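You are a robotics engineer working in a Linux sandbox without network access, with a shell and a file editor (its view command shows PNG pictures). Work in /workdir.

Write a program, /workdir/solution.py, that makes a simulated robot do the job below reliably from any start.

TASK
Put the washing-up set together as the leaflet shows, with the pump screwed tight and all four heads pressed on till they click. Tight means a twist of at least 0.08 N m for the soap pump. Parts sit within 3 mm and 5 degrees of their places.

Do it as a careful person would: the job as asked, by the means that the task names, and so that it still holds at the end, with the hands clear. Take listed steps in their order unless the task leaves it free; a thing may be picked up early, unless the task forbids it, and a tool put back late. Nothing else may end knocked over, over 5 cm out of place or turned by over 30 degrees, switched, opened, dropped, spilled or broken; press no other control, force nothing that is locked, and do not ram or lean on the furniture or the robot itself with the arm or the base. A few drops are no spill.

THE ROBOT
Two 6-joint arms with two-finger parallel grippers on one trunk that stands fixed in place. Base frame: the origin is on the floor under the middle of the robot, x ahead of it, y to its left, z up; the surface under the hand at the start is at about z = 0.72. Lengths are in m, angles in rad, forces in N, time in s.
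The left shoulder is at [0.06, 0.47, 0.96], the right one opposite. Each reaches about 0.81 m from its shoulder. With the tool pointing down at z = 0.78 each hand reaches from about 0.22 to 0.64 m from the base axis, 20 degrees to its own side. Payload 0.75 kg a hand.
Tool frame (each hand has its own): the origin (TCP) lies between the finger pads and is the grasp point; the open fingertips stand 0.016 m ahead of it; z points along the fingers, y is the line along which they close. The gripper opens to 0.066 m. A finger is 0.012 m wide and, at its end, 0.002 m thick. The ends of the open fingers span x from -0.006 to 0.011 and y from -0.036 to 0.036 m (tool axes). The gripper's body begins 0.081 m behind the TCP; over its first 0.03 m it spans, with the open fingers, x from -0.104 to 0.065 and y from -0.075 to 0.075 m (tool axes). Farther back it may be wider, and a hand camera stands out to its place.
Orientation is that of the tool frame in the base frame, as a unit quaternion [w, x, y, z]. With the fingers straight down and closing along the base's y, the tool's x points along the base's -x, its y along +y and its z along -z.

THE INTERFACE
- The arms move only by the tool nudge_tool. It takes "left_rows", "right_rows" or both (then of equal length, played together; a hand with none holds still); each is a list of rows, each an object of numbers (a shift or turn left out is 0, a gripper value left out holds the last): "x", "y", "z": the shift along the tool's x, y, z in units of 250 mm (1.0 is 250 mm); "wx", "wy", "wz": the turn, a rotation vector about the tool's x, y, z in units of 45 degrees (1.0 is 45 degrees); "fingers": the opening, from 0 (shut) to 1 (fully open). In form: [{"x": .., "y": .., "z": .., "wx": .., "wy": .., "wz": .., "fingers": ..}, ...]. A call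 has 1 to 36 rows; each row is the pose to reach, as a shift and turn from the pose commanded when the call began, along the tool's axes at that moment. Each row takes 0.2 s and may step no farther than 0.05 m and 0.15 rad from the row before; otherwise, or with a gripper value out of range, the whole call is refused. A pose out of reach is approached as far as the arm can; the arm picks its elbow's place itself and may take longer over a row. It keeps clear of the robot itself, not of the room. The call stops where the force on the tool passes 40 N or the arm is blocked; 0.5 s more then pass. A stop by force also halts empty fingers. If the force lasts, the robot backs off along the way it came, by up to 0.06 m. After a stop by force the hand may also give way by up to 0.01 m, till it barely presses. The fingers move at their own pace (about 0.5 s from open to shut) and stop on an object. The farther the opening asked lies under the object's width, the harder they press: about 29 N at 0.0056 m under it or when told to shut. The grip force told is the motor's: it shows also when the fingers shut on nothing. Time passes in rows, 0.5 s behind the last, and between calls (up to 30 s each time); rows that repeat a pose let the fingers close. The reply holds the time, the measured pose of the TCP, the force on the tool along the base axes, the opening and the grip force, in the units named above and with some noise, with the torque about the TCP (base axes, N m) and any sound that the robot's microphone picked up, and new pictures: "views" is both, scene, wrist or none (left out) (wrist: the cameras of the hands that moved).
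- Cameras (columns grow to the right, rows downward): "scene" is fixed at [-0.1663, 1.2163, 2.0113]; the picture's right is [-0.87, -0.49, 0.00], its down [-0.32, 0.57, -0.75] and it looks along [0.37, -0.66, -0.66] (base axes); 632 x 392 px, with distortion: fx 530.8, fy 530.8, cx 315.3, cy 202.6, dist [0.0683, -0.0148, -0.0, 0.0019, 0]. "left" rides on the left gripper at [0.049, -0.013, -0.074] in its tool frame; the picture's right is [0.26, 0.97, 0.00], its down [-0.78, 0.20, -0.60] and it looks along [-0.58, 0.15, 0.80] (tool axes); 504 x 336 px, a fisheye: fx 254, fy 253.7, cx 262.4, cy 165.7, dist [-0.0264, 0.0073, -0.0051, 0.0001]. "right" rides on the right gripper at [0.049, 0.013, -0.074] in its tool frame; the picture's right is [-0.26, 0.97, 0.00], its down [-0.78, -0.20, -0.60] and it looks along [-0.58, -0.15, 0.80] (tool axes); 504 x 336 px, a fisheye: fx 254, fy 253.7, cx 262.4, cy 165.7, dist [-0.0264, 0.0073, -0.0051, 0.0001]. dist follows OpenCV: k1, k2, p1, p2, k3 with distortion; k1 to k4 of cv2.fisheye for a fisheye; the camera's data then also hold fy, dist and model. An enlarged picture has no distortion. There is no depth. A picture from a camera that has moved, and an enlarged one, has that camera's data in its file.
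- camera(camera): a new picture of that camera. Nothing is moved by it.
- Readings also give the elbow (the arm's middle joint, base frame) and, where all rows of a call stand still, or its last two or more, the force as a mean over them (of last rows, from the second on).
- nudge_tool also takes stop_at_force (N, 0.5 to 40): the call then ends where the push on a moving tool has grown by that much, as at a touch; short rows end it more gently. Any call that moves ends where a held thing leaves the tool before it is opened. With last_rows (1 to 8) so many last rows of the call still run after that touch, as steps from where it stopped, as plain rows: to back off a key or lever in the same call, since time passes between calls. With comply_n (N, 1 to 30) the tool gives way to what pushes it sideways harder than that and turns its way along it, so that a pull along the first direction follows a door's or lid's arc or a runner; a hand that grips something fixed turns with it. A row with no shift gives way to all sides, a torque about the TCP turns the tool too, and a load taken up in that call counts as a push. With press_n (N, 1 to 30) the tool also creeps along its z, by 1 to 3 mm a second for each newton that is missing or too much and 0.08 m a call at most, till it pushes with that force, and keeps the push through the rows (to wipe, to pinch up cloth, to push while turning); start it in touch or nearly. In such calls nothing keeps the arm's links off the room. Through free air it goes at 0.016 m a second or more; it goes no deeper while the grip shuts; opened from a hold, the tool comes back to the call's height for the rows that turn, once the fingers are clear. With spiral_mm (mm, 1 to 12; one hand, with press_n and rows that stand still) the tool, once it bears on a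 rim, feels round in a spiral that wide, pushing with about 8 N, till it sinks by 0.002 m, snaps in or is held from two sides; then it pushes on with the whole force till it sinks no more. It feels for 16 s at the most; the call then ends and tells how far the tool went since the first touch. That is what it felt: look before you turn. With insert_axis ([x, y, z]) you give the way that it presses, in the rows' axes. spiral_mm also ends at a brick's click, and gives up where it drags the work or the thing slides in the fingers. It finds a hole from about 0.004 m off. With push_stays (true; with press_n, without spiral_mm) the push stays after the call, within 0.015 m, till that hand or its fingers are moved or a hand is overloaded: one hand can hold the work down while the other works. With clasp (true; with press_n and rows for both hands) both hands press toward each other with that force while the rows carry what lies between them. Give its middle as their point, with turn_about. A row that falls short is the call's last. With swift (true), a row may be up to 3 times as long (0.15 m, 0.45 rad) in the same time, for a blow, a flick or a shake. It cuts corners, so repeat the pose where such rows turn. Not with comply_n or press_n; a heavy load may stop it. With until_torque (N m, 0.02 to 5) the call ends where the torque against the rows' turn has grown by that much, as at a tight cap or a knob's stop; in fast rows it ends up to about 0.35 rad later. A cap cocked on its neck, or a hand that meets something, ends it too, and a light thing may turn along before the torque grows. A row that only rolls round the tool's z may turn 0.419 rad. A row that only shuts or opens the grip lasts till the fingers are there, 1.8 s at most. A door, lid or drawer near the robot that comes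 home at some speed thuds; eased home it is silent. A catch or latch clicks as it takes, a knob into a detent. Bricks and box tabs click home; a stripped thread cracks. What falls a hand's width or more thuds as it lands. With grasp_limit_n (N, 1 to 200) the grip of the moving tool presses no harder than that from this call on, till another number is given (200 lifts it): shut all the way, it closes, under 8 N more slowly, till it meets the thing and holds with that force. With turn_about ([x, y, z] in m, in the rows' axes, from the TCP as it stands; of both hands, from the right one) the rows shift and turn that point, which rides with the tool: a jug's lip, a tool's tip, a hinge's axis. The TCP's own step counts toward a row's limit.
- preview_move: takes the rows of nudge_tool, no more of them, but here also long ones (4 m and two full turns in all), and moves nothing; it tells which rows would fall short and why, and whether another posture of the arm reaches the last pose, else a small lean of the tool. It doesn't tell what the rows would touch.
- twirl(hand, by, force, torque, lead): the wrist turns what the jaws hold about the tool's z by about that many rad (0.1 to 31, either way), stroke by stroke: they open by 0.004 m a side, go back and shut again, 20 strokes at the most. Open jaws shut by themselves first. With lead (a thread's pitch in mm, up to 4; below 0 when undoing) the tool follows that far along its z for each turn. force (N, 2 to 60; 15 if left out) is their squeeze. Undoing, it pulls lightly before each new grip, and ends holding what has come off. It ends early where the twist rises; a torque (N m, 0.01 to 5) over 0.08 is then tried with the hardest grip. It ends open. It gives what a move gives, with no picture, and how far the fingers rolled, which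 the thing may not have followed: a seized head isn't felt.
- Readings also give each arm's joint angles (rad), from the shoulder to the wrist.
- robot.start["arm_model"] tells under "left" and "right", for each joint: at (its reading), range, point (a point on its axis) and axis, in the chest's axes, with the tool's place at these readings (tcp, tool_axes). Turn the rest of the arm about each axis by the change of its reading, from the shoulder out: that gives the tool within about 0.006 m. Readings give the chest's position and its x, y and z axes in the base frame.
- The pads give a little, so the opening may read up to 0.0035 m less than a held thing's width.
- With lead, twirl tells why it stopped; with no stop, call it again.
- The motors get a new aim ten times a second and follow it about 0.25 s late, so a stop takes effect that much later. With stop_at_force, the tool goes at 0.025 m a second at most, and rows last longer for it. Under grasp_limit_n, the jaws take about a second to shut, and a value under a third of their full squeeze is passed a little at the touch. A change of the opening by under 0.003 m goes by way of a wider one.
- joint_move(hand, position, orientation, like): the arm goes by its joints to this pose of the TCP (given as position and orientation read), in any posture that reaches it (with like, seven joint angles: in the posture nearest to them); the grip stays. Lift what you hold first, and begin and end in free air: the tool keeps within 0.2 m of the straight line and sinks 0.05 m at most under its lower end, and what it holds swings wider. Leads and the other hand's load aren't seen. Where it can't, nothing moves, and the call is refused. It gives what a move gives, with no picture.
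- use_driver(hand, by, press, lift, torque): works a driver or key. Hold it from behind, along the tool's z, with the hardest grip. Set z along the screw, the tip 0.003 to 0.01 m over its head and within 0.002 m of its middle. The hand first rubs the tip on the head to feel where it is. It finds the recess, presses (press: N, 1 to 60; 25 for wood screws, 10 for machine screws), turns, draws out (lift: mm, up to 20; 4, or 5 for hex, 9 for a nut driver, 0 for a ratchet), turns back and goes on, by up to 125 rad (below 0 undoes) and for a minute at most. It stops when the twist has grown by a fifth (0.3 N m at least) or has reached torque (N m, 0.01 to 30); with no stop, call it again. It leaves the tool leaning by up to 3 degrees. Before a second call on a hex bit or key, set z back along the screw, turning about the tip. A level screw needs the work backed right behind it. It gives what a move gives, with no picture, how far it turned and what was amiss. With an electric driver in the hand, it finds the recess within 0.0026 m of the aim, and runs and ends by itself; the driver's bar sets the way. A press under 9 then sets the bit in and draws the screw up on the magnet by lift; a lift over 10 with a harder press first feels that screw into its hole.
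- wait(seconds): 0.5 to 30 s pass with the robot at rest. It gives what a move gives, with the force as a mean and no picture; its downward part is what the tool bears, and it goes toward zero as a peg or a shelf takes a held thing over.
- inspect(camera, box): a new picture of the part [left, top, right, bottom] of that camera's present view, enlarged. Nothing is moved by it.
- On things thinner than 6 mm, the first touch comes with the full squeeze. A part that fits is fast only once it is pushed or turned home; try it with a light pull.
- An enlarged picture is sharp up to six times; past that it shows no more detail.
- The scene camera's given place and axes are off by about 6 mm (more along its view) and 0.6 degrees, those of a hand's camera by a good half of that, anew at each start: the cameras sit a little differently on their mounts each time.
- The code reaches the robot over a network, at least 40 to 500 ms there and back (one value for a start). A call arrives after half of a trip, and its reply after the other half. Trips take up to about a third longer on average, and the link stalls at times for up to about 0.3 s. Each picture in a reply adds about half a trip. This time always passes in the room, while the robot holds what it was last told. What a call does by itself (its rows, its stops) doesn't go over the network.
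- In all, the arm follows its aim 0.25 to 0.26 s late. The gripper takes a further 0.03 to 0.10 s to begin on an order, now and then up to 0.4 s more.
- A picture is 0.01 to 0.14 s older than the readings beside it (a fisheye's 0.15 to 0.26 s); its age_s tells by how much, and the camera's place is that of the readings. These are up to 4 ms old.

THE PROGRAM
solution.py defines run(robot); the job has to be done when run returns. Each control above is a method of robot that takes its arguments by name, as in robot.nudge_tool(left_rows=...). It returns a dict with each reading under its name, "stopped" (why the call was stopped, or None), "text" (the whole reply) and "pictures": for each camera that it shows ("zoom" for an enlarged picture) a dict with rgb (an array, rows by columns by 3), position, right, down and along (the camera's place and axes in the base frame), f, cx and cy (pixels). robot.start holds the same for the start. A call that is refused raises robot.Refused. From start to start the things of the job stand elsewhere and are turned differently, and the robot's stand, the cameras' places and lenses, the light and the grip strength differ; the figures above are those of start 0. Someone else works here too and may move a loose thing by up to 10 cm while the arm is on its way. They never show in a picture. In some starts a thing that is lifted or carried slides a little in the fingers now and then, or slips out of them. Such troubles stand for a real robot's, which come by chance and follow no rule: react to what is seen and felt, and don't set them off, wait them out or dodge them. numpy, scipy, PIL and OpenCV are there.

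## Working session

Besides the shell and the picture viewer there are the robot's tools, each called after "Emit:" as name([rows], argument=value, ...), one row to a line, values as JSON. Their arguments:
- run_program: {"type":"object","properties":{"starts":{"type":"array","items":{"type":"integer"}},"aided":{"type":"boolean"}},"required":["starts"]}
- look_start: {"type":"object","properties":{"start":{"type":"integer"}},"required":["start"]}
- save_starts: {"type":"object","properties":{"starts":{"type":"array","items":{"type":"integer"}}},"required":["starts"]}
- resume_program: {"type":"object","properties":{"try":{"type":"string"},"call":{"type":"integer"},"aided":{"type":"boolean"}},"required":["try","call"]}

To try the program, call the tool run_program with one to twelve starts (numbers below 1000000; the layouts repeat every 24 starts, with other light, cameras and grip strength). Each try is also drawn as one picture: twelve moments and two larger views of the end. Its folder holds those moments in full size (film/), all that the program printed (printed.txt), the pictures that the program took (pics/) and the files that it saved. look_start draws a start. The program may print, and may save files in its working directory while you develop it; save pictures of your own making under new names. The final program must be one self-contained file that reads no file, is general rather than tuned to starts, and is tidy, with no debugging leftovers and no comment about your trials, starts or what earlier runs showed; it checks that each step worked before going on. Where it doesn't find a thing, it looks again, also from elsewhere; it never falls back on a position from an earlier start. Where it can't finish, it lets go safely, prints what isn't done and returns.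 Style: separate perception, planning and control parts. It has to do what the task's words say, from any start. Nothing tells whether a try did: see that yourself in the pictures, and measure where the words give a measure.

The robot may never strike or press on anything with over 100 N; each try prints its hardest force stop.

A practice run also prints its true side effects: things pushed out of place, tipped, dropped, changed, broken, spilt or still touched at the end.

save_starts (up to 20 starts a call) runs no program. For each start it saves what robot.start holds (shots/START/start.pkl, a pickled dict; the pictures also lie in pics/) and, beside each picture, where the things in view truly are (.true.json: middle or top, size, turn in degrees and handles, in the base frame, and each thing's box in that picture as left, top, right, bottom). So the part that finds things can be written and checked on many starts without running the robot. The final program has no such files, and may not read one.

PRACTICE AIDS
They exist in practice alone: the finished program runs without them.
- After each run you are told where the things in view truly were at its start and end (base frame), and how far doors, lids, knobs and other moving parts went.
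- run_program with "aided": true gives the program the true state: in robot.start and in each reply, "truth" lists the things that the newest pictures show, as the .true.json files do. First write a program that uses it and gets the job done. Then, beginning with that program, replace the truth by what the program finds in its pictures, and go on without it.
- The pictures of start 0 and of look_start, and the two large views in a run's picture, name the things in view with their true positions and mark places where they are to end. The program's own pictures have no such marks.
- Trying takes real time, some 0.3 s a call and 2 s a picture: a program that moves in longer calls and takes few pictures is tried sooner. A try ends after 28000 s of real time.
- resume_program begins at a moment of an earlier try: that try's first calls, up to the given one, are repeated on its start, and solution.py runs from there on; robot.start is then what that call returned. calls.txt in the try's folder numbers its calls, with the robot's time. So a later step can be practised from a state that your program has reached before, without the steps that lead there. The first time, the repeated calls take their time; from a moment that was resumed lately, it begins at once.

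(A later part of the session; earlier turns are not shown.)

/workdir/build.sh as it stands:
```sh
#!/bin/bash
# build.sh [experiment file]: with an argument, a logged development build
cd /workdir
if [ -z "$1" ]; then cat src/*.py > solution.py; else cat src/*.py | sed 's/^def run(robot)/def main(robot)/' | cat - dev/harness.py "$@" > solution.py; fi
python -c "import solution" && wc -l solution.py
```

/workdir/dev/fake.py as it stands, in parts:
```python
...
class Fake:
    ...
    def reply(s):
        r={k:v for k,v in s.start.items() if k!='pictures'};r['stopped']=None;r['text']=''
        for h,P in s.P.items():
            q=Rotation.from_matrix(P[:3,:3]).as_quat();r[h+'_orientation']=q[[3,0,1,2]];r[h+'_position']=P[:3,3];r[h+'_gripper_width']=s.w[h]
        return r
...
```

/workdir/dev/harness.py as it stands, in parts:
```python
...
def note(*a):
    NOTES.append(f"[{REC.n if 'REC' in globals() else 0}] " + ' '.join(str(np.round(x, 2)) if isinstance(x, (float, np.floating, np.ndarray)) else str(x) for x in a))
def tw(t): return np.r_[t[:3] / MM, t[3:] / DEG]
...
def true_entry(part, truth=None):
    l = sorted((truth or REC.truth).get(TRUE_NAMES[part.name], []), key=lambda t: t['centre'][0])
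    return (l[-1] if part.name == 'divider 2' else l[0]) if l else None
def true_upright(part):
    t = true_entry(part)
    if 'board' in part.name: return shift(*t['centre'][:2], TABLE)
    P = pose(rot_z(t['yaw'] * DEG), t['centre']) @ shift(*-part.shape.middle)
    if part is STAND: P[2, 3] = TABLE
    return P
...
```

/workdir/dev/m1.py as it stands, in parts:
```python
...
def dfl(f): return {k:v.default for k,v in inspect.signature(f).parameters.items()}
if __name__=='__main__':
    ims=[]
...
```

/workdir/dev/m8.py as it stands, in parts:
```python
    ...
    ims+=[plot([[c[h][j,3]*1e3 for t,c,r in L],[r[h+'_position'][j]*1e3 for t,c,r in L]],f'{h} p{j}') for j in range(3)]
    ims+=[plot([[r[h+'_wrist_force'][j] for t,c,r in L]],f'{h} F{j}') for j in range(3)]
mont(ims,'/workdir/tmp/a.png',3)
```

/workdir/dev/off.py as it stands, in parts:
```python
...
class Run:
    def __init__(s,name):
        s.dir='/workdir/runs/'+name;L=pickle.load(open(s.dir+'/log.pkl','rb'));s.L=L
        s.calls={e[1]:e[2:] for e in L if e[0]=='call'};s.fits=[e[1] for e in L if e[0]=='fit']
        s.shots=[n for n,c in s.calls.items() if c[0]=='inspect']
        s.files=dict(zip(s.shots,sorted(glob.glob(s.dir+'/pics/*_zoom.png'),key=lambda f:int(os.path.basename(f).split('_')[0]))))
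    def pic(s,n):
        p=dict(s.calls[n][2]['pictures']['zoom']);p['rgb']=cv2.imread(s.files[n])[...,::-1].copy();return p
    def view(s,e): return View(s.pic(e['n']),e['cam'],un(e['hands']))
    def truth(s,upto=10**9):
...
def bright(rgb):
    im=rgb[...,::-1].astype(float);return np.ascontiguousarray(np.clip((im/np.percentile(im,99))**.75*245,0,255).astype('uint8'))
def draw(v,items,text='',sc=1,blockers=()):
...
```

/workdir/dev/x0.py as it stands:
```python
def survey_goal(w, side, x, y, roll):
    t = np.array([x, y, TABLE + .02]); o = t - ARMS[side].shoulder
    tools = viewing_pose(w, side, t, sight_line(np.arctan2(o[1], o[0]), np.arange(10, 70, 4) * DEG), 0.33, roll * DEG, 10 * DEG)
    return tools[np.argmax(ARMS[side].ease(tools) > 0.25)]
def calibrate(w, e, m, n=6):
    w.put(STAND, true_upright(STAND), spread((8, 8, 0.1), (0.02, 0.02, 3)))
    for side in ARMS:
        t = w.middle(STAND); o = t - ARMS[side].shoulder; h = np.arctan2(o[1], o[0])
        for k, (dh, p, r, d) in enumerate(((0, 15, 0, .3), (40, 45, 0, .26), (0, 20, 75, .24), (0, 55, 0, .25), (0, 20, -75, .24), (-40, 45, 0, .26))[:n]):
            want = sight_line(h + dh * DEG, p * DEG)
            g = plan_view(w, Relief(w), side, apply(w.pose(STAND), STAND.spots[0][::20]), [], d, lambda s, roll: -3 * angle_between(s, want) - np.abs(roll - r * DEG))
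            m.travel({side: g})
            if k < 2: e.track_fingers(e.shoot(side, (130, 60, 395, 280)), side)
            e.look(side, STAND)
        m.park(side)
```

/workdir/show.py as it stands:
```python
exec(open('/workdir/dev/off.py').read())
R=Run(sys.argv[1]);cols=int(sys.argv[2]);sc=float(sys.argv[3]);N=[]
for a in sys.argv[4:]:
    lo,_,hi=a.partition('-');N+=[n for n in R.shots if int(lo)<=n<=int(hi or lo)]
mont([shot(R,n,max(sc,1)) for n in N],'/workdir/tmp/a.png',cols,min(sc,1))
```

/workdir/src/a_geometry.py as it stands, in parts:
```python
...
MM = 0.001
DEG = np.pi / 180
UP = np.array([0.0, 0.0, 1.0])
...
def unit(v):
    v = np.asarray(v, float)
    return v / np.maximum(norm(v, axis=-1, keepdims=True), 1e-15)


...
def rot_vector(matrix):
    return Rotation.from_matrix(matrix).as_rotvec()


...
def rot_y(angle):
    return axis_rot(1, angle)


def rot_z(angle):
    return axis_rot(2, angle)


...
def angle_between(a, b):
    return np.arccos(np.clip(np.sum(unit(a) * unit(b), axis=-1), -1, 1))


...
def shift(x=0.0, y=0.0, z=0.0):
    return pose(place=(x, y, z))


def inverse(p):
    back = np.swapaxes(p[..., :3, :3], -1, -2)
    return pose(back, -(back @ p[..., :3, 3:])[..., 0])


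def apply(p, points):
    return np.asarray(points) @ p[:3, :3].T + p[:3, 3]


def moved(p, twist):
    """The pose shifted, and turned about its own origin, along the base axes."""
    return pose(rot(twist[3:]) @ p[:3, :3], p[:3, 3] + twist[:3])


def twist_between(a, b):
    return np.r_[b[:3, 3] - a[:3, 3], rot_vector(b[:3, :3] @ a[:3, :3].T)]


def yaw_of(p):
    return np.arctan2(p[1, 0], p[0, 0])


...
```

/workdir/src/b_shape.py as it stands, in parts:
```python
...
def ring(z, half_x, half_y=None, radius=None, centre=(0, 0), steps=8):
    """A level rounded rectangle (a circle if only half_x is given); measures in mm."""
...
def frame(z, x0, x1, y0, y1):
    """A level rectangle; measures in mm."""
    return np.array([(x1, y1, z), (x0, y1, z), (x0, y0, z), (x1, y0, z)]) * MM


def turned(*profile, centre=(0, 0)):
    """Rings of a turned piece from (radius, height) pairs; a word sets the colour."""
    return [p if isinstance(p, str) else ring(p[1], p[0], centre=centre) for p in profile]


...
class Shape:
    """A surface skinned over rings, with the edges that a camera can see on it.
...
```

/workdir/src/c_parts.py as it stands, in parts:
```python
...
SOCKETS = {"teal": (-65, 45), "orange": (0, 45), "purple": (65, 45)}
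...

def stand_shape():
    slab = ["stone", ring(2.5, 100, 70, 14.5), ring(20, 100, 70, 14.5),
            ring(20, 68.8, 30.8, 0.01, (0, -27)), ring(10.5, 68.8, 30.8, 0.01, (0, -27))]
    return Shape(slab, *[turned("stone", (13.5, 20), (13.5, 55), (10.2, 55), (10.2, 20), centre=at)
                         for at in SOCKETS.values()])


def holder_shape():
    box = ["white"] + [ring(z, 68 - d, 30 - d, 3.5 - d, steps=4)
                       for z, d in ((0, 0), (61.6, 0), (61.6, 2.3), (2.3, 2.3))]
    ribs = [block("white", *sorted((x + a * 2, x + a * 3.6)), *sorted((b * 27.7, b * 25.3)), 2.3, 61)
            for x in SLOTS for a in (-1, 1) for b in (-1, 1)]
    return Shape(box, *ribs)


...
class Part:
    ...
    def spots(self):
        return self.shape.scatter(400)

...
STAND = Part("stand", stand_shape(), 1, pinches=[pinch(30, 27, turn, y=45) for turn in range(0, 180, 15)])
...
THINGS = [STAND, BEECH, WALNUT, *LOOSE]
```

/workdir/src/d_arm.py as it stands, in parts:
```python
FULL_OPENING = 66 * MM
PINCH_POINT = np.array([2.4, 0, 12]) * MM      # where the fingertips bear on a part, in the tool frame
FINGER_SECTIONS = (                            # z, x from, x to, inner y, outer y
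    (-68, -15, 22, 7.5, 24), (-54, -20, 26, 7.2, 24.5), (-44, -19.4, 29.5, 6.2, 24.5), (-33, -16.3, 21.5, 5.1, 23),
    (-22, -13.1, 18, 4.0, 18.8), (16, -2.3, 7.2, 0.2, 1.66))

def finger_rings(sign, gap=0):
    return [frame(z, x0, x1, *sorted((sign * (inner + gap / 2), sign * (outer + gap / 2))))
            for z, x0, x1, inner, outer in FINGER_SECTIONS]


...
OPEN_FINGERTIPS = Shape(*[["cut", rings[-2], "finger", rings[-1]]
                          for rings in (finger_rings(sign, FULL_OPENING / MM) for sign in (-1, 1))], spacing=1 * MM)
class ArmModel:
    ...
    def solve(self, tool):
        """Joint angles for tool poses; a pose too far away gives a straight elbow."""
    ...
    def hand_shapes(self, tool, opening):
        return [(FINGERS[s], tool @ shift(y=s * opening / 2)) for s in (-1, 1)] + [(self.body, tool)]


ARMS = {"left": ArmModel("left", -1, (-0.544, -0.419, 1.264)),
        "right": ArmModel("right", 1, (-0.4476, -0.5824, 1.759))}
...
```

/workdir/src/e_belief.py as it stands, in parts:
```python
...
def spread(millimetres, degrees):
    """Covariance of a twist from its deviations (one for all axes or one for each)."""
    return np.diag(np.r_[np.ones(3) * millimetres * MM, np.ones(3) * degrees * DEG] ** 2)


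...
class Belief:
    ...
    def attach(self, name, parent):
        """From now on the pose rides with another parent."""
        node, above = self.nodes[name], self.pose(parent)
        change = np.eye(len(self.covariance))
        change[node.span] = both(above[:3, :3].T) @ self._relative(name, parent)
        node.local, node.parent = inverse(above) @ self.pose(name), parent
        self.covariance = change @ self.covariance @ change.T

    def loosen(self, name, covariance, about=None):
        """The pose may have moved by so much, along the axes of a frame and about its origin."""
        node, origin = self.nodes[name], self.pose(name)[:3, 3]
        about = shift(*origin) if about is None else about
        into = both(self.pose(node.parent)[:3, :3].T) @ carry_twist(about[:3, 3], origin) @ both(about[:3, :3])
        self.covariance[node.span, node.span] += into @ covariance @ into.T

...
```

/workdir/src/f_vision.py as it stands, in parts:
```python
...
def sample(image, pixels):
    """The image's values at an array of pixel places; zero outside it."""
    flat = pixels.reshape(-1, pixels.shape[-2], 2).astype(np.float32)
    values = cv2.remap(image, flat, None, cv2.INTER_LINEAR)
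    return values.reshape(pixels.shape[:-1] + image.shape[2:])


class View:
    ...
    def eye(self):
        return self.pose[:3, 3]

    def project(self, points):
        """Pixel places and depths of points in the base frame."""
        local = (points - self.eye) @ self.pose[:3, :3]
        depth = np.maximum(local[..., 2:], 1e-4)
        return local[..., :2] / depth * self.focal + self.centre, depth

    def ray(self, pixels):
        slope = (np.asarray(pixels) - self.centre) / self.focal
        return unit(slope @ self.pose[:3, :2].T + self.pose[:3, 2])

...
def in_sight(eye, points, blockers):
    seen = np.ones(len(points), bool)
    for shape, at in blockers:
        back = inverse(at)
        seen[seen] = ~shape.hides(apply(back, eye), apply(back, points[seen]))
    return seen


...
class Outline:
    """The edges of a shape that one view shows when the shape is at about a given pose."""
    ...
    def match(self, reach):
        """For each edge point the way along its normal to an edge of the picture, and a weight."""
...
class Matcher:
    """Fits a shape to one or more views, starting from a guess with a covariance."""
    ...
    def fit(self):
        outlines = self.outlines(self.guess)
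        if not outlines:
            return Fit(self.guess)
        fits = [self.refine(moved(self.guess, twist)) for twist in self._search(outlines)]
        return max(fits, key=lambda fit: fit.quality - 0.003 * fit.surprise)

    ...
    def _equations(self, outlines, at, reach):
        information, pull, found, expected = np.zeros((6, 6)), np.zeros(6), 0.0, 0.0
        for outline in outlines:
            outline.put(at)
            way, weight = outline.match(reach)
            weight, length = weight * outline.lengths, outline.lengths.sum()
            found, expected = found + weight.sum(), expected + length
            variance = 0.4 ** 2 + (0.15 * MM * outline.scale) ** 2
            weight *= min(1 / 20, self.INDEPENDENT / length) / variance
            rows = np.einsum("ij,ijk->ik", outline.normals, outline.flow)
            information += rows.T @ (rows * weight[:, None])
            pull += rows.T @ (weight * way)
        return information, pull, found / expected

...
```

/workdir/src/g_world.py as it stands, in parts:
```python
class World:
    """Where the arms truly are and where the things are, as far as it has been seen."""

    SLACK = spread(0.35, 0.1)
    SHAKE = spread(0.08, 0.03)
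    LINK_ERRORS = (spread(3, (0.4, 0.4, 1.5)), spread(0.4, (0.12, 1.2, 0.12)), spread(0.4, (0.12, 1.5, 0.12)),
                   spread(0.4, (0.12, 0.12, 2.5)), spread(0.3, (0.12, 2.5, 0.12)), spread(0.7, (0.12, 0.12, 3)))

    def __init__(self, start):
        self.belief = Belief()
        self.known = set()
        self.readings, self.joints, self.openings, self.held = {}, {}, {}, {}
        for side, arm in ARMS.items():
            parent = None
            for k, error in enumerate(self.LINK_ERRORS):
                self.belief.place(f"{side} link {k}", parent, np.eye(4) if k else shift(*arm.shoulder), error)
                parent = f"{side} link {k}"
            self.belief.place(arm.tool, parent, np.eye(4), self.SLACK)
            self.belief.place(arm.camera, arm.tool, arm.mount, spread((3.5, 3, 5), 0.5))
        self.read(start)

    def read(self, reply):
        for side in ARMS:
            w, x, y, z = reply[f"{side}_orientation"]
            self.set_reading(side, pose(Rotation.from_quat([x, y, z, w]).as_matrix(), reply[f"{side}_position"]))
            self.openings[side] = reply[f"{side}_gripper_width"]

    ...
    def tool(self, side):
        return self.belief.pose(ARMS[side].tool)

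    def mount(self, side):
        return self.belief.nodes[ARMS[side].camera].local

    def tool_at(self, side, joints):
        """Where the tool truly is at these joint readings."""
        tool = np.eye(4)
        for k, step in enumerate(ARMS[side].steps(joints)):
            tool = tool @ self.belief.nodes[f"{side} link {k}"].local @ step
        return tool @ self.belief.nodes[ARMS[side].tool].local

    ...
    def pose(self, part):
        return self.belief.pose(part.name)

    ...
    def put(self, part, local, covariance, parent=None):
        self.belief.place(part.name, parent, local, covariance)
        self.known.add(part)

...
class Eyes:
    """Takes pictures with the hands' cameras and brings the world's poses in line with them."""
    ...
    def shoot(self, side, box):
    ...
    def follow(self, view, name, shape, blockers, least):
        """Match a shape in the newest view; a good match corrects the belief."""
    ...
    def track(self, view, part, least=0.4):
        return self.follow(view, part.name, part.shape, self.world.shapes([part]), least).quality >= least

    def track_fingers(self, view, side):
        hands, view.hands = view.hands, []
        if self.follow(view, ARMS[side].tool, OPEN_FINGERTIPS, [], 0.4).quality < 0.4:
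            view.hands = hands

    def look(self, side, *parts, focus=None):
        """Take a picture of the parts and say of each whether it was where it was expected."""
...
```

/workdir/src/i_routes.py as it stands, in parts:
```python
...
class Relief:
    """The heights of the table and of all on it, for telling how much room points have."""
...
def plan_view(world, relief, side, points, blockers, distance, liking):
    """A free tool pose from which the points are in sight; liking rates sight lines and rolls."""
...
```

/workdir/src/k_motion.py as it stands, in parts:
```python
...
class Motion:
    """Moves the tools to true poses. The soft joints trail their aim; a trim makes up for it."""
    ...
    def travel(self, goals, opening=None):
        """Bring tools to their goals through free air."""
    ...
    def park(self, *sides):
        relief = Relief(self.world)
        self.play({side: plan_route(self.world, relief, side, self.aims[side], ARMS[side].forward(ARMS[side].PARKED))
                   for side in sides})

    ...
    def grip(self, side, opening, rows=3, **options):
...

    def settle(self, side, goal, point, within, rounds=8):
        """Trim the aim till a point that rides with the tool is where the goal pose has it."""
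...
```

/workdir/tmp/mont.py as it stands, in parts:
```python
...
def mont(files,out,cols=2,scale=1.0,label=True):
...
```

```bash
cd /workdir && cat >> dev/off.py <<'E'
class Replay:
    """world + eyes fed from a log; goto(n) gives the view of call n"""
    def __init__(s,R):
        s.R=R;s.start=copy.deepcopy(R.calls[0][2])
        for p in s.start['pictures'].values(): p['rgb']=np.zeros((336,504,3),np.uint8)
        s.w=World(s.start);s.e=Eyes(s,s.w)
        globals()['REC']=s;s.n=0;s.truth=R.truth()
    def inspect(s,**k): return {'pictures':{'zoom':s.R.pic(s.n)}}
    def goto(s,n):
        s.n=n;k=max(i for i,c in s.R.calls.items() if i<n and 'left_position' in c[2]);s.w.read(s.R.calls[k][2])
        s.side=s.R.calls[n][1]['camera'];return s.e.shoot(s.side,(0,0,1,1))
def fitdims(build,p,free,obs,reaches=(6,5,4,3,3,3),prior=1.):
    "obs: [view, pose, guess, cov, blockers]"
    p=dict(p);p0=np.array([p[k] for k in free])
    for reach in reaches:
        sh=build(**p);dX=[]
        for k in free:
            s2=build(**{**p,k:p[k]+1e-4});dd,j=cKDTree(s2.edge_points).query(sh.edge_points);dX.append((s2.edge_points[j]-sh.edge_points)/1e-4*(dd<2e-5)[:,None])
        H=np.eye(len(free))/prior**2;g=-H@(np.array([p[k] for k in free])-p0);rs=[]
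        for o in obs:
            v,P,G,C,B=o;ol=Outline(v,sh,P,B);S=np.linalg.inv(C)
            if ol.lengths.sum()<30: continue
            for it in range(3):
                ol.put(P);d,w=ol.match(reach);J=np.einsum('ij,ijk->ik',ol.normals,ol.flow);q=(w*ol.lengths).sum()/ol.lengths.sum();w=w*ol.lengths/20
                A=np.linalg.inv(J.T@(J*w[:,None])+S);b=J.T@(w*d)-S@twist_between(G,P)
                if it<2: P=moved(P,A@b)
            o[1]=P;rs.append((np.sqrt((w*d*d).sum()/w.sum()),q))
            K=np.stack([(J[:,:3]*(x[ol.index]@P[:3,:3].T)).sum(1) for x in dX],1);Bm=K.T@(J*w[:,None])
            H=H+K.T@(K*w[:,None])-Bm@A@Bm.T;g+=K.T@(w*d)-Bm@A@b
        for k,x in zip(free,np.linalg.solve(H,g)):p[k]+=x
    print(' '.join(f'{k}={p[k]:.2f}({s:.2f})' for k,s in zip(free,np.sqrt(np.diag(np.linalg.inv(H))))),np.mean(rs,0),len(rs))
    return p
def dfl(f):
    import inspect;return {k:v.default for k,v in inspect.signature(f).parameters.items()}
def runs(pat): return sorted((os.path.basename(d) for d in glob.glob('/workdir/runs/'+pat)),key=lambda d:(d[:3],int(d.split('start')[1])))
E
cat > dev/n1.py <<'E'
exec(open('/workdir/dev/off.py').read())
def stand(z0=2.5,r=14.5,h=20,ry=-27,rx=68.8,rw=30.8,fl=10.5,sx=65,sy=45,ro=13.5,ri=10.2,H=55,hx=100,hy=70,e=1.,rb=13.5):
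    return Shape(['stone',ring(z0,hx,hy,r),ring(h,hx,hy,r),ring(h,rx,rw,.01,(0,ry)),ring(fl,rx,rw,.01,(0,ry))],*[turned('stone',(rb,h),(ro,H),(ri,H),(ri,h),centre=(x,sy)) for x in(-sx,0,sx)])
def stand2(z0=2.5,r=14.5,h=20,h2=20,ry=-27,rx=68.8,rw=30.8,fl=10.5,sx=65,sy=45,ro=13.5,ri=10.2,H=55,hx=100,hy=70,rb=13.5,bx=100,by=70):
    return Shape(['stone',ring(z0,bx,by,r),ring(h2,hx,hy,r),ring(h,rx,rw,.01,(0,ry)),ring(fl,rx,rw,.01,(0,ry))],*[turned('stone',(rb,h),(ro,H),(ri,H),(ri,h),centre=(x,sy)) for x in(-sx,0,sx)])
fo=[];so=[];M=[]
for name in runs('013*'):
    R=Run(name);P=Replay(R);P.w.put(STAND,true_upright(STAND),spread((.3,.3,.1),(.02,.02,.3)));S=[]
    for i,e in enumerate([e for e in R.fits if e['name']=='stand']):
        v=P.goto(e['n']);f=P.e.follow(v,'stand',STAND.shape,[],.4);S.append(round(f.surprise))
        if i%4==1: so.append([v,P.w.pose(STAND),P.w.pose(STAND),spread(.6,.15),[]])
    print(name,S,*[tw(twist_between(ARMS[s].mount,P.w.mount(s))).round(1) for s in ARMS],*[np.array([rot_vector(P.w.belief.nodes[f'{s} link {k}'].local[:3,:3])[a] for k,a in enumerate((2,1,1,2,1,2))]).__truediv__(DEG).round(1) for s in ARMS])
    for e in [e for e in R.fits if e['shape']=='tips'][::2]:
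        v=P.goto(e['n']);v.hands=[];G=P.w.tool(P.side);C=spread(1,.25)
        fo.append([v,Matcher([v],OPEN_FINGERTIPS,G,spread(2,.2)).fit().pose,G,C,[]])
p=fitdims(stand2,dfl(stand2),'z0 r h2 ry rx rw fl sx sy ro ri H rb hx hy bx by'.split(),so)
print(np.mean([tw(twist_between(o[2],o[1])) for o in so],0))
def tips(x0=-2.3,x1=7.2,i=.2,o=1.66,X0=-13.1,X1=18,I=4.,O=18.8,z=16.,y=0.):
    return Shape(*[['cut',frame(-22,X0,X1,*sorted((y+s*(33+I),y+s*(33+O)))),'finger',frame(z,x0,x1,*sorted((y+s*(33+i),y+s*(33+o))))] for s in(-1,1)],spacing=MM)
p=fitdims(tips,dfl(tips),'x0 x1 i o X0 X1 I O z y'.split(),fo,(12,10,8,6,5,4,3,3))
d=np.array([tw(twist_between(np.eye(4),inverse(o[2])@o[1])) for o in fo]);print(d[::2].mean(0),d[1::2].mean(0),d.std(0))
mont([draw(o[0],[(tips(**p),o[1])],sc=1.5)[100:600] for o in fo[:4]],'/workdir/tmp/a.png',2)
E
time python dev/n1.py
```

```text
013_start1 [0, 1, 1, 1, 1, 1, 2, 3, 1, 1, 1, 1] [ 0.5  3.4 -0.5 -0.2  0.1 -0.1] [ 3.9  1.  -5.   0.1  0.3 -0.1] [ 0.1 -0.   0.3 -0.4 -1.3 -0.9] [ 0.7  0.1 -0.  -0.8 -2.2 -3.1]
013_start2 [1, 1, 2, 1, 1, 1, 4, 1, 1, 1, 2, 2] [ 1.  -0.1 -0.2  0.3  0.2  0.1] [ 0.7  0.6 -0.3  0.1 -0.2 -0.1] [ 0.2  0.1 -0.7 -0.9 -0.1  2.4] [-1.3 -0.1  0.2  3.8 -0.2 -3.5]
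013_start3 [2, 0, 1, 1, 0, 0, 0, 1, 1, 0, 0, 0] [ 1.6  1.4  1.5 -0.1  0.1  0. ] [-0.1 -2.9 -0.4  0.  -0.2  0. ] [-0.8  0.3 -0.1  2.1 -0.   1.5] [-0.3 -0.2 -0.2 -0.   1.5 -1. ]
013_start4 [0, 2, 1, 0, 2, 0, 3, 1, 1, 1, 1, 3] [ 2.9  1.5 -2.8 -0.2  0.  -0. ] [-1.1  1.4  0.9 -0.1  0.1  0. ] [-0.1  0.1 -0.3  0.2 -0.   0.7] [ 0.7  0.1 -0.2 -2.4 -0.8  3. ]
013_start7 [3, 2, 3, 1, 1, 0, 1, 1, 0, 0, 1, 0] [ 4.5  1.9 -2.  -0.2 -0.2 -0.1] [-3.9  1.4  2.1 -0.1  0.1  0. ] [ 0.3  0.1 -0.4 -1.9 -2.   0.5] [-0.4 -0.1  0.3  0.5  0.4  2.3]
013_start8 [1, 1, 2, 1, 1, 1, 4, 4, 1, 7, 5, 2] [-2.   0.3 -3.1 -0.1 -0.1  0. ] [ 1.3 -2.6  1.2  0.1 -0.1  0.2] [ 0.6 -0.2  0.1 -1.9  0.2  0.4] [ 0.3  0.1  0.2 -2.7  2.6  4.6]
013_start9 [3, 0, 2, 1, 1, 2, 3, 2, 2, 3, 1, 0] [-1.2 -0.1  0.5 -0.1 -0.  -0. ] [ 6.7 -0.4 -1.5  0.1  0.2  0.1] [-1.   0.1  0.   2.9 -1.4 -0.8] [ 1.1  0.1 -0.4 -3.5  1.3  1. ]
013_start10 [1, 3, 1, 0, 1, 1, 7, 4, 1, 1, 0, 1] [ 0.4 -2.9 -1.2 -0.1  0.2  0.1] [ 1.4  0.4 -4.5  0.2  0.3 -0.1] [ 0.6 -0.1  0.1 -2.1 -1.2 -0.2] [ 1.6  0.   0.6 -4.9 -1.6 -2. ]
013_start13 [5, 3, 6, 0, 0, 1, 3, 3, 3, 1, 2, 4] [-5.9  5.5  3.2 -0.1  0.1 -0. ] [-2.5  1.6 -3.9 -0.2  0.2 -0. ] [-1.  -0.4  0.2  3.9 -0.1  1.2] [ 1.1  0.1 -0.8 -2.7 -1.6  1. ]
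013_start17 [4, 6, 2, 1, 2, 2, 5, 3, 1, 6, 6, 2] [ 2.4  2.6 -8.5 -0.4 -0.2  0. ] [-1.   2.5  0.6  0.2  0.   0.1] [ 0.9 -0.2 -0.1 -3.2 -1.1  2.3] [ 0.9 -0.2  0.5 -3.8  2.2  3.2]
013_start18 [1, 3, 1, 1, 1, 1, 3, 1, 4, 3, 2, 1] [ 1.8 -5.  -1.7 -0.   0.2  0.1] [ 0.9 -1.   3.9 -0.2  0.2  0. ] [-0.  -0.2 -0.3 -0.   0.5 -2.3] [-0.3  0.   0.4 -0.8  2.7 -0.1]
013_start19 [1, 1, 0, 0, 0, 1, 2, 2, 1, 2, 1, 1] [ 1.6 -0.9  2.5 -0.1 -0.1  0.1] [-3.  -0.8 -2.6  0.1  0.1  0.1] [-0.6  0.   0.1  1.3 -0.4  2.5] [-0.5  0.   0.1  0.2  2.6  1.3]
z0=2.51(0.10) r=14.27(0.10) h2=20.08(0.04) ry=-26.98(0.03) rx=68.85(0.05) rw=30.90(0.03) fl=11.79(0.07) sx=65.03(0.04) sy=44.96(0.04) ro=13.59(0.02) ri=10.82(0.03) H=55.35(0.04) rb=13.40(0.03) hx=99.91(0.05) hy=69.90(0.04) bx=100.00(0.06) by=69.94(0.06) [0.43 0.82] 36
[-0.04  0.03 -0.09  0.01 -0.    0.01]
x0=-1.70(0.33) x1=8.35(0.28) i=-0.05(0.19) o=1.34(0.25) X0=-14.75(0.48) X1=15.95(0.22) I=3.39(0.24) O=18.10(0.45) z=16.08(0.54) y=0.01(0.20) [0.36 0.9 ] 24
[-0.13 -0.13  0.01 -0.13 -0.    0.09] [-0.03  0.13 -0.02  0.11  0.   -0.04] [0.3  0.3  0.5  0.14 0.05 0.18]
real	0m16.840s
user	0m15.984s
sys	0m0.530s
```

View /workdir/tmp/a.png

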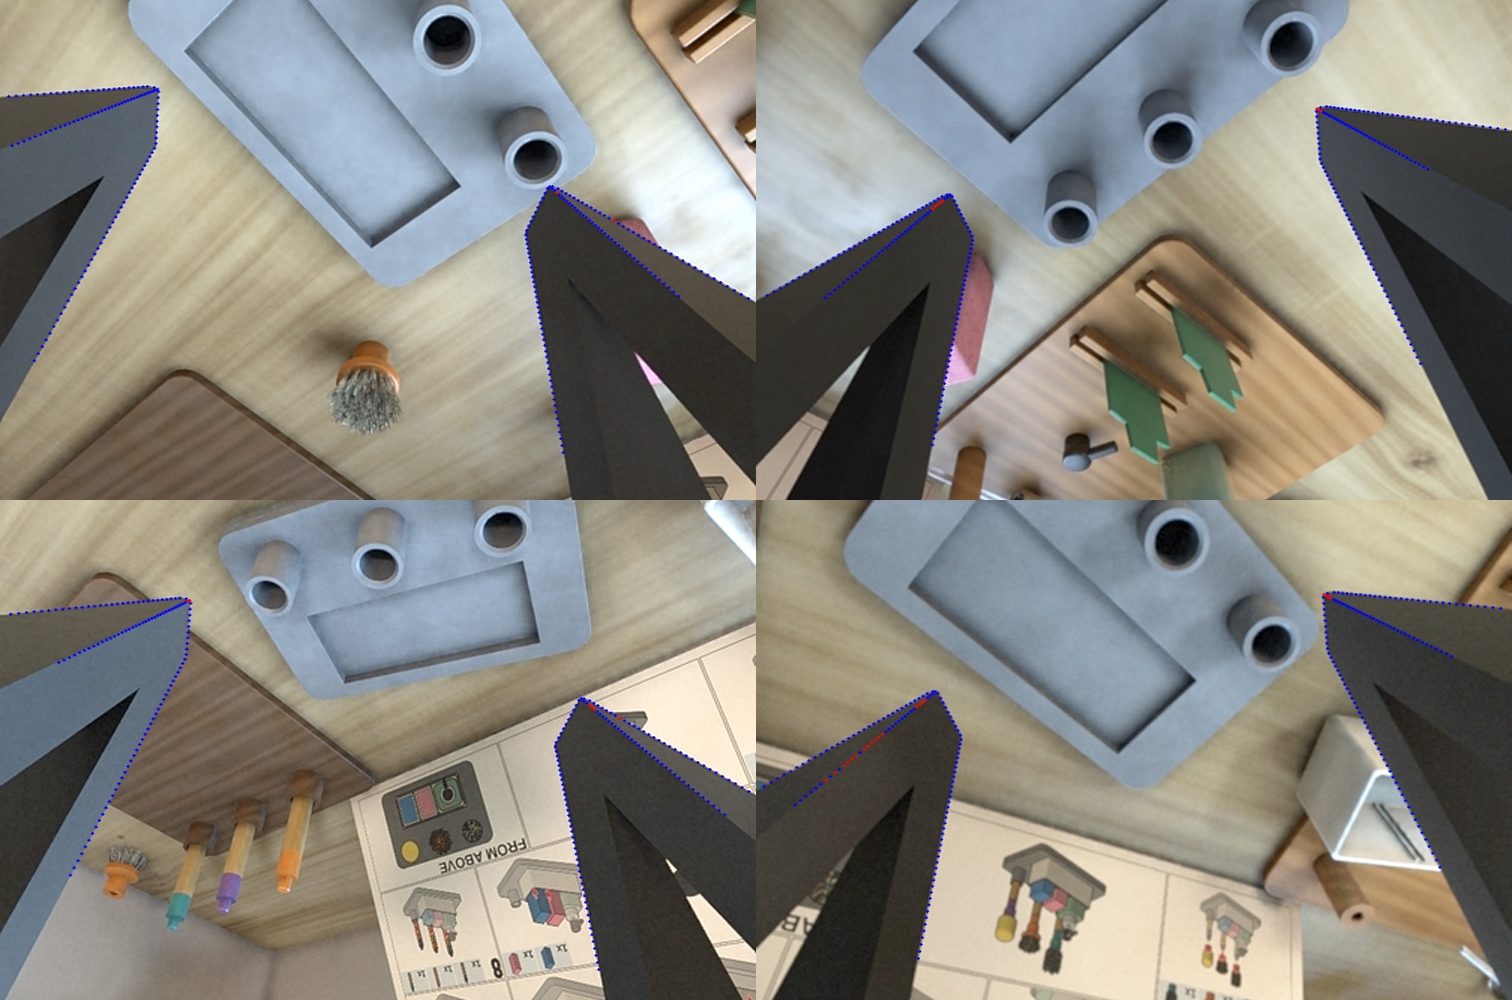

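```bash
cd /workdir && cat > rep.py <<'E'
def rep(f,*pairs):
    import glob
    p=glob.glob(f'/workdir/src/{f}_*.py')[0] if len(f)==1 else '/workdir/'+f;s=open(p).read()
    for a,b in zip(pairs[::2],pairs[1::2]):
        assert s.count(a)==1,(p,s.count(a),a);s=s.replace(a,b)
    open(p,'w').write(s)
def cut(f,a,b,new):
    "replace from marker a up to (not including) marker b; b None = to the end"
    import glob
    p=glob.glob(f'/workdir/src/{f}_*.py')[0] if len(f)==1 else '/workdir/'+f;s=open(p).read()
    assert s.count(a)==1,(p,s.count(a),a);i=s.index(a);j=len(s) if b is None else s.index(b,i+1)
    open(p,'w').write(s[:i]+new+s[j:])
E
python - <<'E'
from rep import *
cut('c','def stand_shape','def holder_shape','''def stand_shape():
    slab = ["stone", ring(2.5, 100, 70, 14.3), ring(20, 99.9, 69.9, 14.3),
            ring(20, 68.85, 30.9, 0.01, (0, -27)), ring(11.9, 68.85, 30.9, 0.01, (0, -27))]
    return Shape(slab, *[turned("stone", (13.45, 20), (13.55, 55.3), (10.8, 55.3), (10.4, 20), centre=at)
                         for at in SOCKETS.values()])


''')
cut('d','    (-68, -15','\n\ndef finger_rings','''    (-68, -17, 19, 7, 24), (-54, -22, 24, 6.3, 24.5), (-44, -22, 28, 5.4, 24.5), (-33, -18.5, 19, 4.4, 22.5),
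    (-22, -14.75, 15.95, 3.4, 18.1), (16, -1.75, 8.3, 0, 1.35))
''')
rep('d','[2.4, 0, 12]','[3.0, 0, 12]')
rep('g','spread(0.4, (0.12, 1.2, 0.12)), spread(0.4, (0.12, 1.5, 0.12))','spread(0.4, (0.12, 0.6, 0.12)), spread(0.4, (0.12, 0.7, 0.12))','spread(3, (0.4, 0.4, 1.5))','spread(3, (0.4, 0.4, 1.1))','(0.12, 0.12, 2.5)','(0.12, 0.12, 3)','(0.12, 2.5, 0.12)','(0.12, 2, 0.12)','spread((3.5, 3, 5), 0.5)','spread((3.5, 3, 4.5), 0.35)','SLACK = spread(0.35, 0.1)','SLACK = spread(0.3, 0.08)')
E
cat > dev/x2.py <<'E'
def down(side, p, roll=0, tilt=0):
    o = np.array(p) - ARMS[side].shoulder
    return pose(rot_z(np.arctan2(o[1], o[0])) @ rot_y(np.pi - tilt * DEG) @ rot_z(roll * DEG), p) @ shift(*-PINCH_POINT)
def st(m, side, tag): r = m.reply; note(tag, 'F', r[side + '_wrist_force'], 'M', r[side + '_moment'], 'w', r[side + '_gripper_width'], 'lag', tw(twist_between(m.world.readings[side], m.aims[side])), 'at', m.world.tool(side)[:3, 3] / MM)
def main(robot):
    w = World(robot.start); e = Eyes(robot, w); m = Motion(robot, w)
    for p in THINGS:
        if true_entry(p): w.put(p, true_upright(p), spread(3, 2))
    m.park('right'); calibrate(w, e, m, 4)
    s = 'right'; o = 'left'
    G = down(s, apply(w.pose(STAND), np.array([0, 45, 30]) * MM), 0)
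    m.travel({s: shift(z=.05) @ G}, 45 * MM); st(m, s, 'above')
    m.travel({o: plan_view(w, Relief(w), o, apply(w.pose(STAND), STAND.spots[0][::20]), [], .3, lambda s, r: -3 * np.abs(angle_between(s, -UP) - 1.1) - np.abs(r))})
    _line = m.line
    def line(*a, **k): r = _line(*a, **k); note('   line err', tw(twist_between(w.tool(a[0]), a[1]))); return r
    m.line = line
    m.settle(s, shift(z=.035) @ G, PINCH_POINT, np.array([.4, .4, 3]) * MM)
    m.line(s, G); m.settle(s, G, PINCH_POINT, np.array([.4, .4, 1]) * MM); st(m, s, 'at'); e.look(o, STAND)
    m.grip(s, 0); st(m, s, 'shut')
    w.belief.attach('stand', ARMS[s].tool)
    def see(): w.belief.loosen('stand', spread(1, 3), w.tool(s)); e.look(o, STAND); P = w.pose(STAND); note('stand', P[:3, 3] / MM, 'yaw', yaw_of(P) / DEG, 'tilt', angle_between(P[:3, 2], UP) / DEG)
    see()
    G1 = shift(y=-.04) @ G; m.line(s, G1, 8 * MM); st(m, s, 'dragged'); see()
    G2 = G1 @ pose(rot_z(.5)); m.line(s, G2, 8 * MM); st(m, s, 'turned'); see()
    G3 = shift(z=.025) @ G2; m.line(s, G3, 8 * MM); st(m, s, 'lifted'); see()
    G4 = shift(.04, -.02) @ G3 @ pose(rot_z(.6)); m.line(s, G4, 8 * MM); st(m, s, 'carried'); see()
    m.line(s, shift(z=-.025) @ G4, 5 * MM); st(m, s, 'lowered'); see()
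    m.grip(s, 45 * MM); w.belief.attach('stand', None); m.line(s, shift(z=.06) @ G4); see()
E
./build.sh dev/x0.py dev/x2.py; python dev/fake.py 0
```

```text
1273 solution.py
calls 47 real 5 in calls 0 cpu 9
```

Emit:
run_program(starts=[0], aided=true)

```text
start 0: the program ran to its end; ended at 108 s after 60 calls; force stops 0; side effects: none; picture: runs/014_start0/film.png
truly, at the start (base frame, m): stone sink stand middle [0.373, 0.003, 0.748], turned 129.0 degrees; white sponge holder middle [0.66, 0.41, 0.76], turned 174.0 degrees; green divider middle [0.493, 0.225, 0.768], turned -90.0 degrees; green divider middle [0.552, 0.225, 0.768], turned -90.0 degrees; green soap dispenser middle [0.376, 0.419, 0.744], turned 6.0 degrees; pink sponge block middle [0.37, 0.311, 0.762], turned 104.0 degrees; blue scouring block middle [0.621, 0.326, 0.771], turned 25.0 degrees; teal tipped brush handle middle [0.695, -0.385, 0.784], turned -90.0 degrees; orange tipped brush handle middle [0.695, -0.225, 0.784], turned -90.0 degrees; purple tipped brush handle middle [0.695, -0.305, 0.784], turned -90.0 degrees; soap pump middle [0.562, 0.457, 0.736], turned 17.0 degrees; pump head middle [0.595, 0.152, 0.73], turned -121.0 degrees; teal bottle brush head middle [0.538, -0.256, 0.764], turned 35.0 degrees; orange pot brush head middle [0.556, -0.471, 0.745], turned 179.0 degrees; purple sponge head middle [0.395, -0.287, 0.739], turned 77.0 degrees; beech drying board middle [0.6, 0.295, 0.749], turned -90.0 degrees
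truly, at the end (base frame, m): stone sink stand middle [0.416, -0.066, 0.748], turned 108.0 degrees; white sponge holder middle [0.66, 0.41, 0.76], turned 174.0 degrees; green divider middle [0.493, 0.225, 0.768], turned -90.0 degrees; green divider middle [0.552, 0.225, 0.768], turned -90.0 degrees; green soap dispenser middle [0.376, 0.419, 0.744], turned 6.0 degrees; pink sponge block middle [0.37, 0.311, 0.762], turned 104.0 degrees; blue scouring block middle [0.621, 0.326, 0.771], turned 25.0 degrees; teal tipped brush handle middle [0.695, -0.385, 0.784], turned -90.0 degrees; orange tipped brush handle middle [0.695, -0.225, 0.784], turned -90.0 degrees; purple tipped brush handle middle [0.695, -0.305, 0.784], turned -90.0 degrees; soap pump middle [0.562, 0.457, 0.736], turned 17.0 degrees; pump head middle [0.595, 0.152, 0.73], turned -121.0 degrees; teal bottle brush head middle [0.538, -0.256, 0.764], turned 35.0 degrees; orange pot brush head middle [0.556, -0.471, 0.745], turned 179.0 degrees; purple sponge head middle [0.395, -0.287, 0.739], turned 77.0 degrees; walnut drying board middle [0.6, -0.305, 0.737], turned -90.0 degrees
calls 60 real 71 in calls 67 cpu 4
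```

```bash
cd /workdir && cut -c1-170 runs/014_start0/notes.txt | sed 's/ sd .*//' | tail -n +9; python show.py 014_start0 7 0.45 26-100
```

```text
[17]   see r right tool q 0.88 sur 0.04 d [ 0.   -0.02  0.04  0.    0.03  0.02]
[18]   see r stand q 0.76 sur 1.18 d [-1.66  1.29  0.3  -0.04  0.4   0.43]
[20]   see r stand q 0.7 sur 0.99 d [-0.22 -0.67 -0.29 -0.27  0.16 -0.05]
[22]   see r stand q 0.75 sur 0.31 d [ 0.14  0.21 -0.03 -0.04 -0.01  0.05]
[24] above F [-6.2, -11.2, 2.1] M [-0.17, 0.2, -0.02] w 0.04 lag [ 3.35  0.24 -2.72  0.33 -0.21 -0.1 ] at [338.38 -24.7  814.72]
[26] TEXT nudge_tool None ["left hand out of reach, approached as far as the arm can: row 16 (row 16: the arm would meet the robot's body; short by 0.038 m and 0.087 rad)
[28]    line err [ 6.98 -7.37 17.31  2.96 -2.84 -2.67]
[29]    line err [ 3.78 -0.76 14.98  1.53 -1.   -0.81]
[30]    line err [ 0.55  0.15  0.76 -0.02  0.   -0.04]
[31]    line err [ 0.26  0.66  0.66 -0.02  0.    0.07]
[32]    line err [ 0.47  0.84  0.35  0.03 -0.1  -0.04]
[33]    line err [ 0.37  0.74 -0.05  0.03 -0.1  -0.04]
[34]    line err [-0.55 -0.24 -1.94 -0.18  0.05  0.05]
[35]    line err [-0.75 -0.44 -2.24 -0.18  0.05  0.05]
[36]    line err [ -3.35  -4.51 -14.34  -1.34   0.89   0.17]
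[37]    line err [-0.46  0.11  0.31  0.01  0.06  0.09]
[38]    line err [-0.46  0.11  0.51  0.02  0.06  0.09]
[39]    line err [-0.46  0.09  0.6   0.07 -0.05  0.09]
[40]    line err [ 0.15  0.48  0.79  0.11 -0.15 -0.27]
[41]    line err [ 0.05  0.38  1.09  0.11 -0.15 -0.27]
[42]    line err [0.15 0.5  1.21 0.17 0.01 0.09]
[43]    line err [ 0.47  0.97  1.19  0.28 -0.2   0.24]
[44]    line err [-0.06  0.09  1.2   0.07 -0.05 -0.01]
[44] at F [0.7, 1.5, -1.5] M [-0.12, 0.0, 0.03] w 0.04 lag [-0.91  1.05  2.27  0.45 -0.21  0.08] at [341.83 -24.6  760.8 ]
[45]   see l stand q 0.73 sur 0.68 d [ 0.14  0.44 -0.21  0.02  0.07 -0.  ]
[46] shut F [5.7, 9.0, 0.9] M [-0.29, 0.11, 0.06] w 0.03 lag [-1.11  0.65  2.27  0.25 -0.06 -0.34] at [342.12 -24.19 760.79]
[47]   see l stand q 0.75 sur 0.06 d [ 0.19 -0.09 -0.19 -0.05  0.09 -0.03]
[47] stand [375.54   0.9  719.87] yaw 128.46 tilt 0.11
[48]    line err [  9.79 -12.66   1.08  -0.9    0.47  -1.96]
[48] dragged F [6.7, 16.2, 0.2] M [-0.18, 0.2, 0.11] w 0.02 lag [  9.23 -11.71   2.16  -0.52   0.27  -1.9 ] at [331.98 -51.85 760.92]
[49]   see l stand q 0.7 sur 1.25 d [ 1.41 -1.63 -0.75 -0.75  0.35 -2.76]
[49] stand [366.3  -26.93 719.84] yaw 127.26 tilt 0.1
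[50]    line err [11.38 -9.13  1.77 -0.28  0.01 -2.56]
[50] turned F [3.1, 13.7, 0.1] M [-0.26, 0.05, 0.17] w 0.03 lag [10.71 -8.13  2.87  0.13 -0.17 -2.49] at [330.39 -55.37 760.23]
[51]   see l stand q 0.2 sur 2.62 d [ 0.41 -1.53  0.36 -1.52  0.55 -2.09]
[51] stand [371.77 -49.76 718.53] yaw 99.21 tilt 0.98
[52]    line err [ 8.04  0.96 17.47  1.21 -0.96 -0.84]
[52] lifted F [6.0, 10.5, -15.2] M [0.22, -0.01, 0.01] w 0.03 lag [ 7.21  2.02 18.62  1.62 -1.11 -0.77] at [333.72 -65.46 769.53]
[53]   see l stand q 0.25 sur 5.74 d [-3.62  4.17 -3.51  2.37  6.56  0.46]
[53] stand [374.54 -62.19 727.04] yaw 97.51 tilt 2.61
[54]    line err [ 8.29  0.44  7.31  0.51 -0.8  -1.53]
[54] carried F [-6.1, -6.5, -6.0] M [-0.04, -0.03, 0.16] w 0.02 lag [ 7.44  1.5   8.45  0.94 -0.96 -1.46] at [373.48 -84.94 779.69]
[55]   see l stand q 0.3 sur 3.48 d [-6.75  0.26 -4.49 -1.25  8.23  2.43]
[55] stand [ 409.76 -104.88  737.64] yaw 63.82 tilt 1.95
[56]    line err [ 8.46 -3.36 -0.2   0.02 -0.27 -0.65]
[56] lowered F [-6.0, -3.2, 0.7] M [-0.21, 0.05, 0.02] w 0.02 lag [ 7.67 -2.33  0.9   0.41 -0.43 -0.57] at [373.31 -81.15 762.2 ]
[57]   see l stand q 0.3 sur 0.61 d [-0.72  1.07 -0.18  0.39  0.77  2.51]
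[57] stand [ 409.66 -101.29  720.31] yaw 62.93 tilt 1.38
[59]    line err [ 4.16  0.8  11.51  0.78 -0.93 -0.18]
[60]   see l stand q 0.33 sur 9.81 d [ 1.64  9.32 -6.23 -2.8   4.8  15.94]
[60] stand [ 415.62 -103.64  721.56] yaw 62.36 tilt 1.16
```

View /workdir/tmp/a.png

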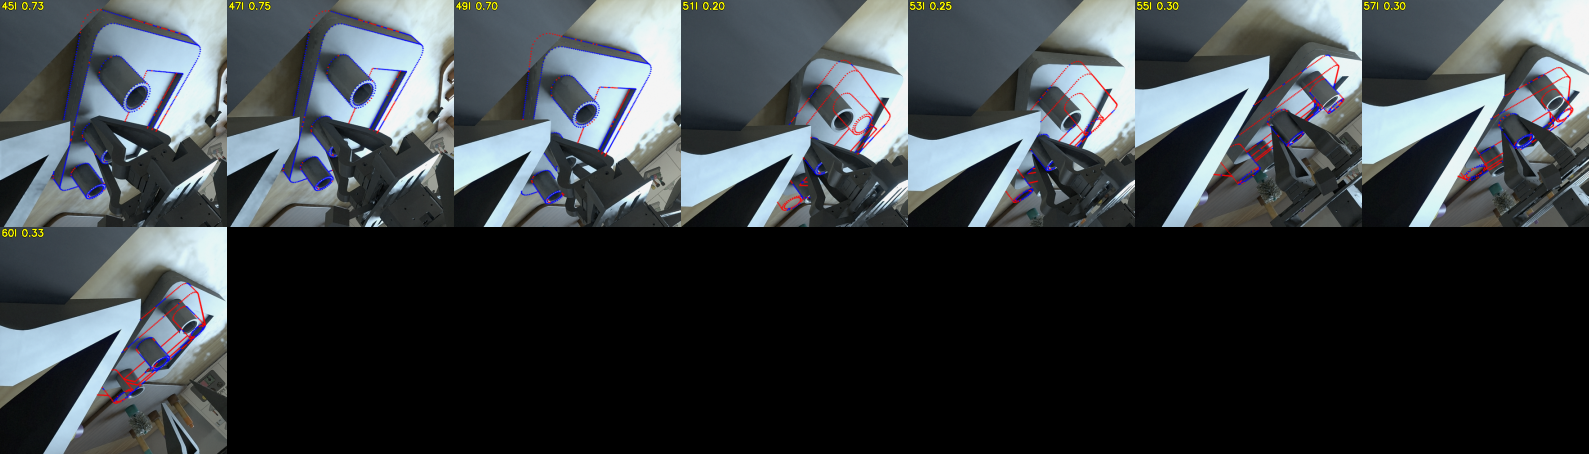

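```bash
cd /workdir && cat > dev/n2.py <<'E'
exec(open('/workdir/dev/off.py').read())
def surveyed(name):
    R=Run(name);P=Replay(R);P.w.put(STAND,true_upright(STAND),spread((8,8,.1),(.02,.02,3)));V=[]
    for n in R.shots[:22]:
        v=P.goto(n);V.append((v,P.side,P.w.joints[P.side]))
    for e in R.fits:
        v=P.goto(e['n'])
        P.e.track(v,STAND) if e['name']=='stand' else P.e.track_fingers(v,P.side)
    for v,s,q in V:
        T=P.w.tool_at(s,q);v.pose=T@P.w.mount(s);v.hands=ARMS[s].hand_shapes(T,FULL_OPENING);v.side=s;v.joints=q
    return R,P,[v for v,_,_ in V]
def ortho(V,z,x0=.1,x1=.95,y0=-.8,y1=.7,c=.001):
    X,Y=np.meshgrid(np.arange(x1,x0,-c),np.arange(y1,y0,-c),indexing='ij');Pn=np.dstack([X,Y,X*0+z]);out=np.zeros(X.shape+(3,),np.uint8);best=np.zeros(X.shape)
    for v in V:
        g=np.stack(np.meshgrid(np.arange(4,504,8.),np.arange(4,504,8.)),-1);m=in_sight(v.eye,v.eye+v.ray(g.reshape(-1,2))*.3,v.hands).reshape(63,63)
        m=cv2.resize(cv2.erode(m.astype(np.float32),np.ones((3,3))),(504,504))
        u,d=v.project(Pn);u=np.clip(u,-9,999);s=(sample(m,u)>.99)*(-unit(Pn-v.eye)[...,2]);k=s>best;best[k]=s[k];out[k]=sample(bright(v.rgb),u)[k]
    for x in np.arange(.1,.95,.1): r=int(round((x1-x)/c));out[r:r+1,::6]=255;cv2.putText(out,f'{x:.1f}',(0,r),0,.5,(0,255,255))
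    for y in np.arange(-.7,.7,.1): r=int(round((y1-y)/c));out[::6,r:r+1]=255;cv2.putText(out,f'{y:.1f}',(r,12),0,.5,(0,255,255))
    return out
if __name__=='__main__':
    R,P,V=surveyed('013_start19');a=ortho(V,.725);b=ortho(V,.83,.1,.3);c=ortho(V,.78,.1,.3)
    cv2.imwrite('/workdir/tmp/a.png',np.vstack([a,b,c]))
E
python dev/n2.py
```

```text
(no output)
```

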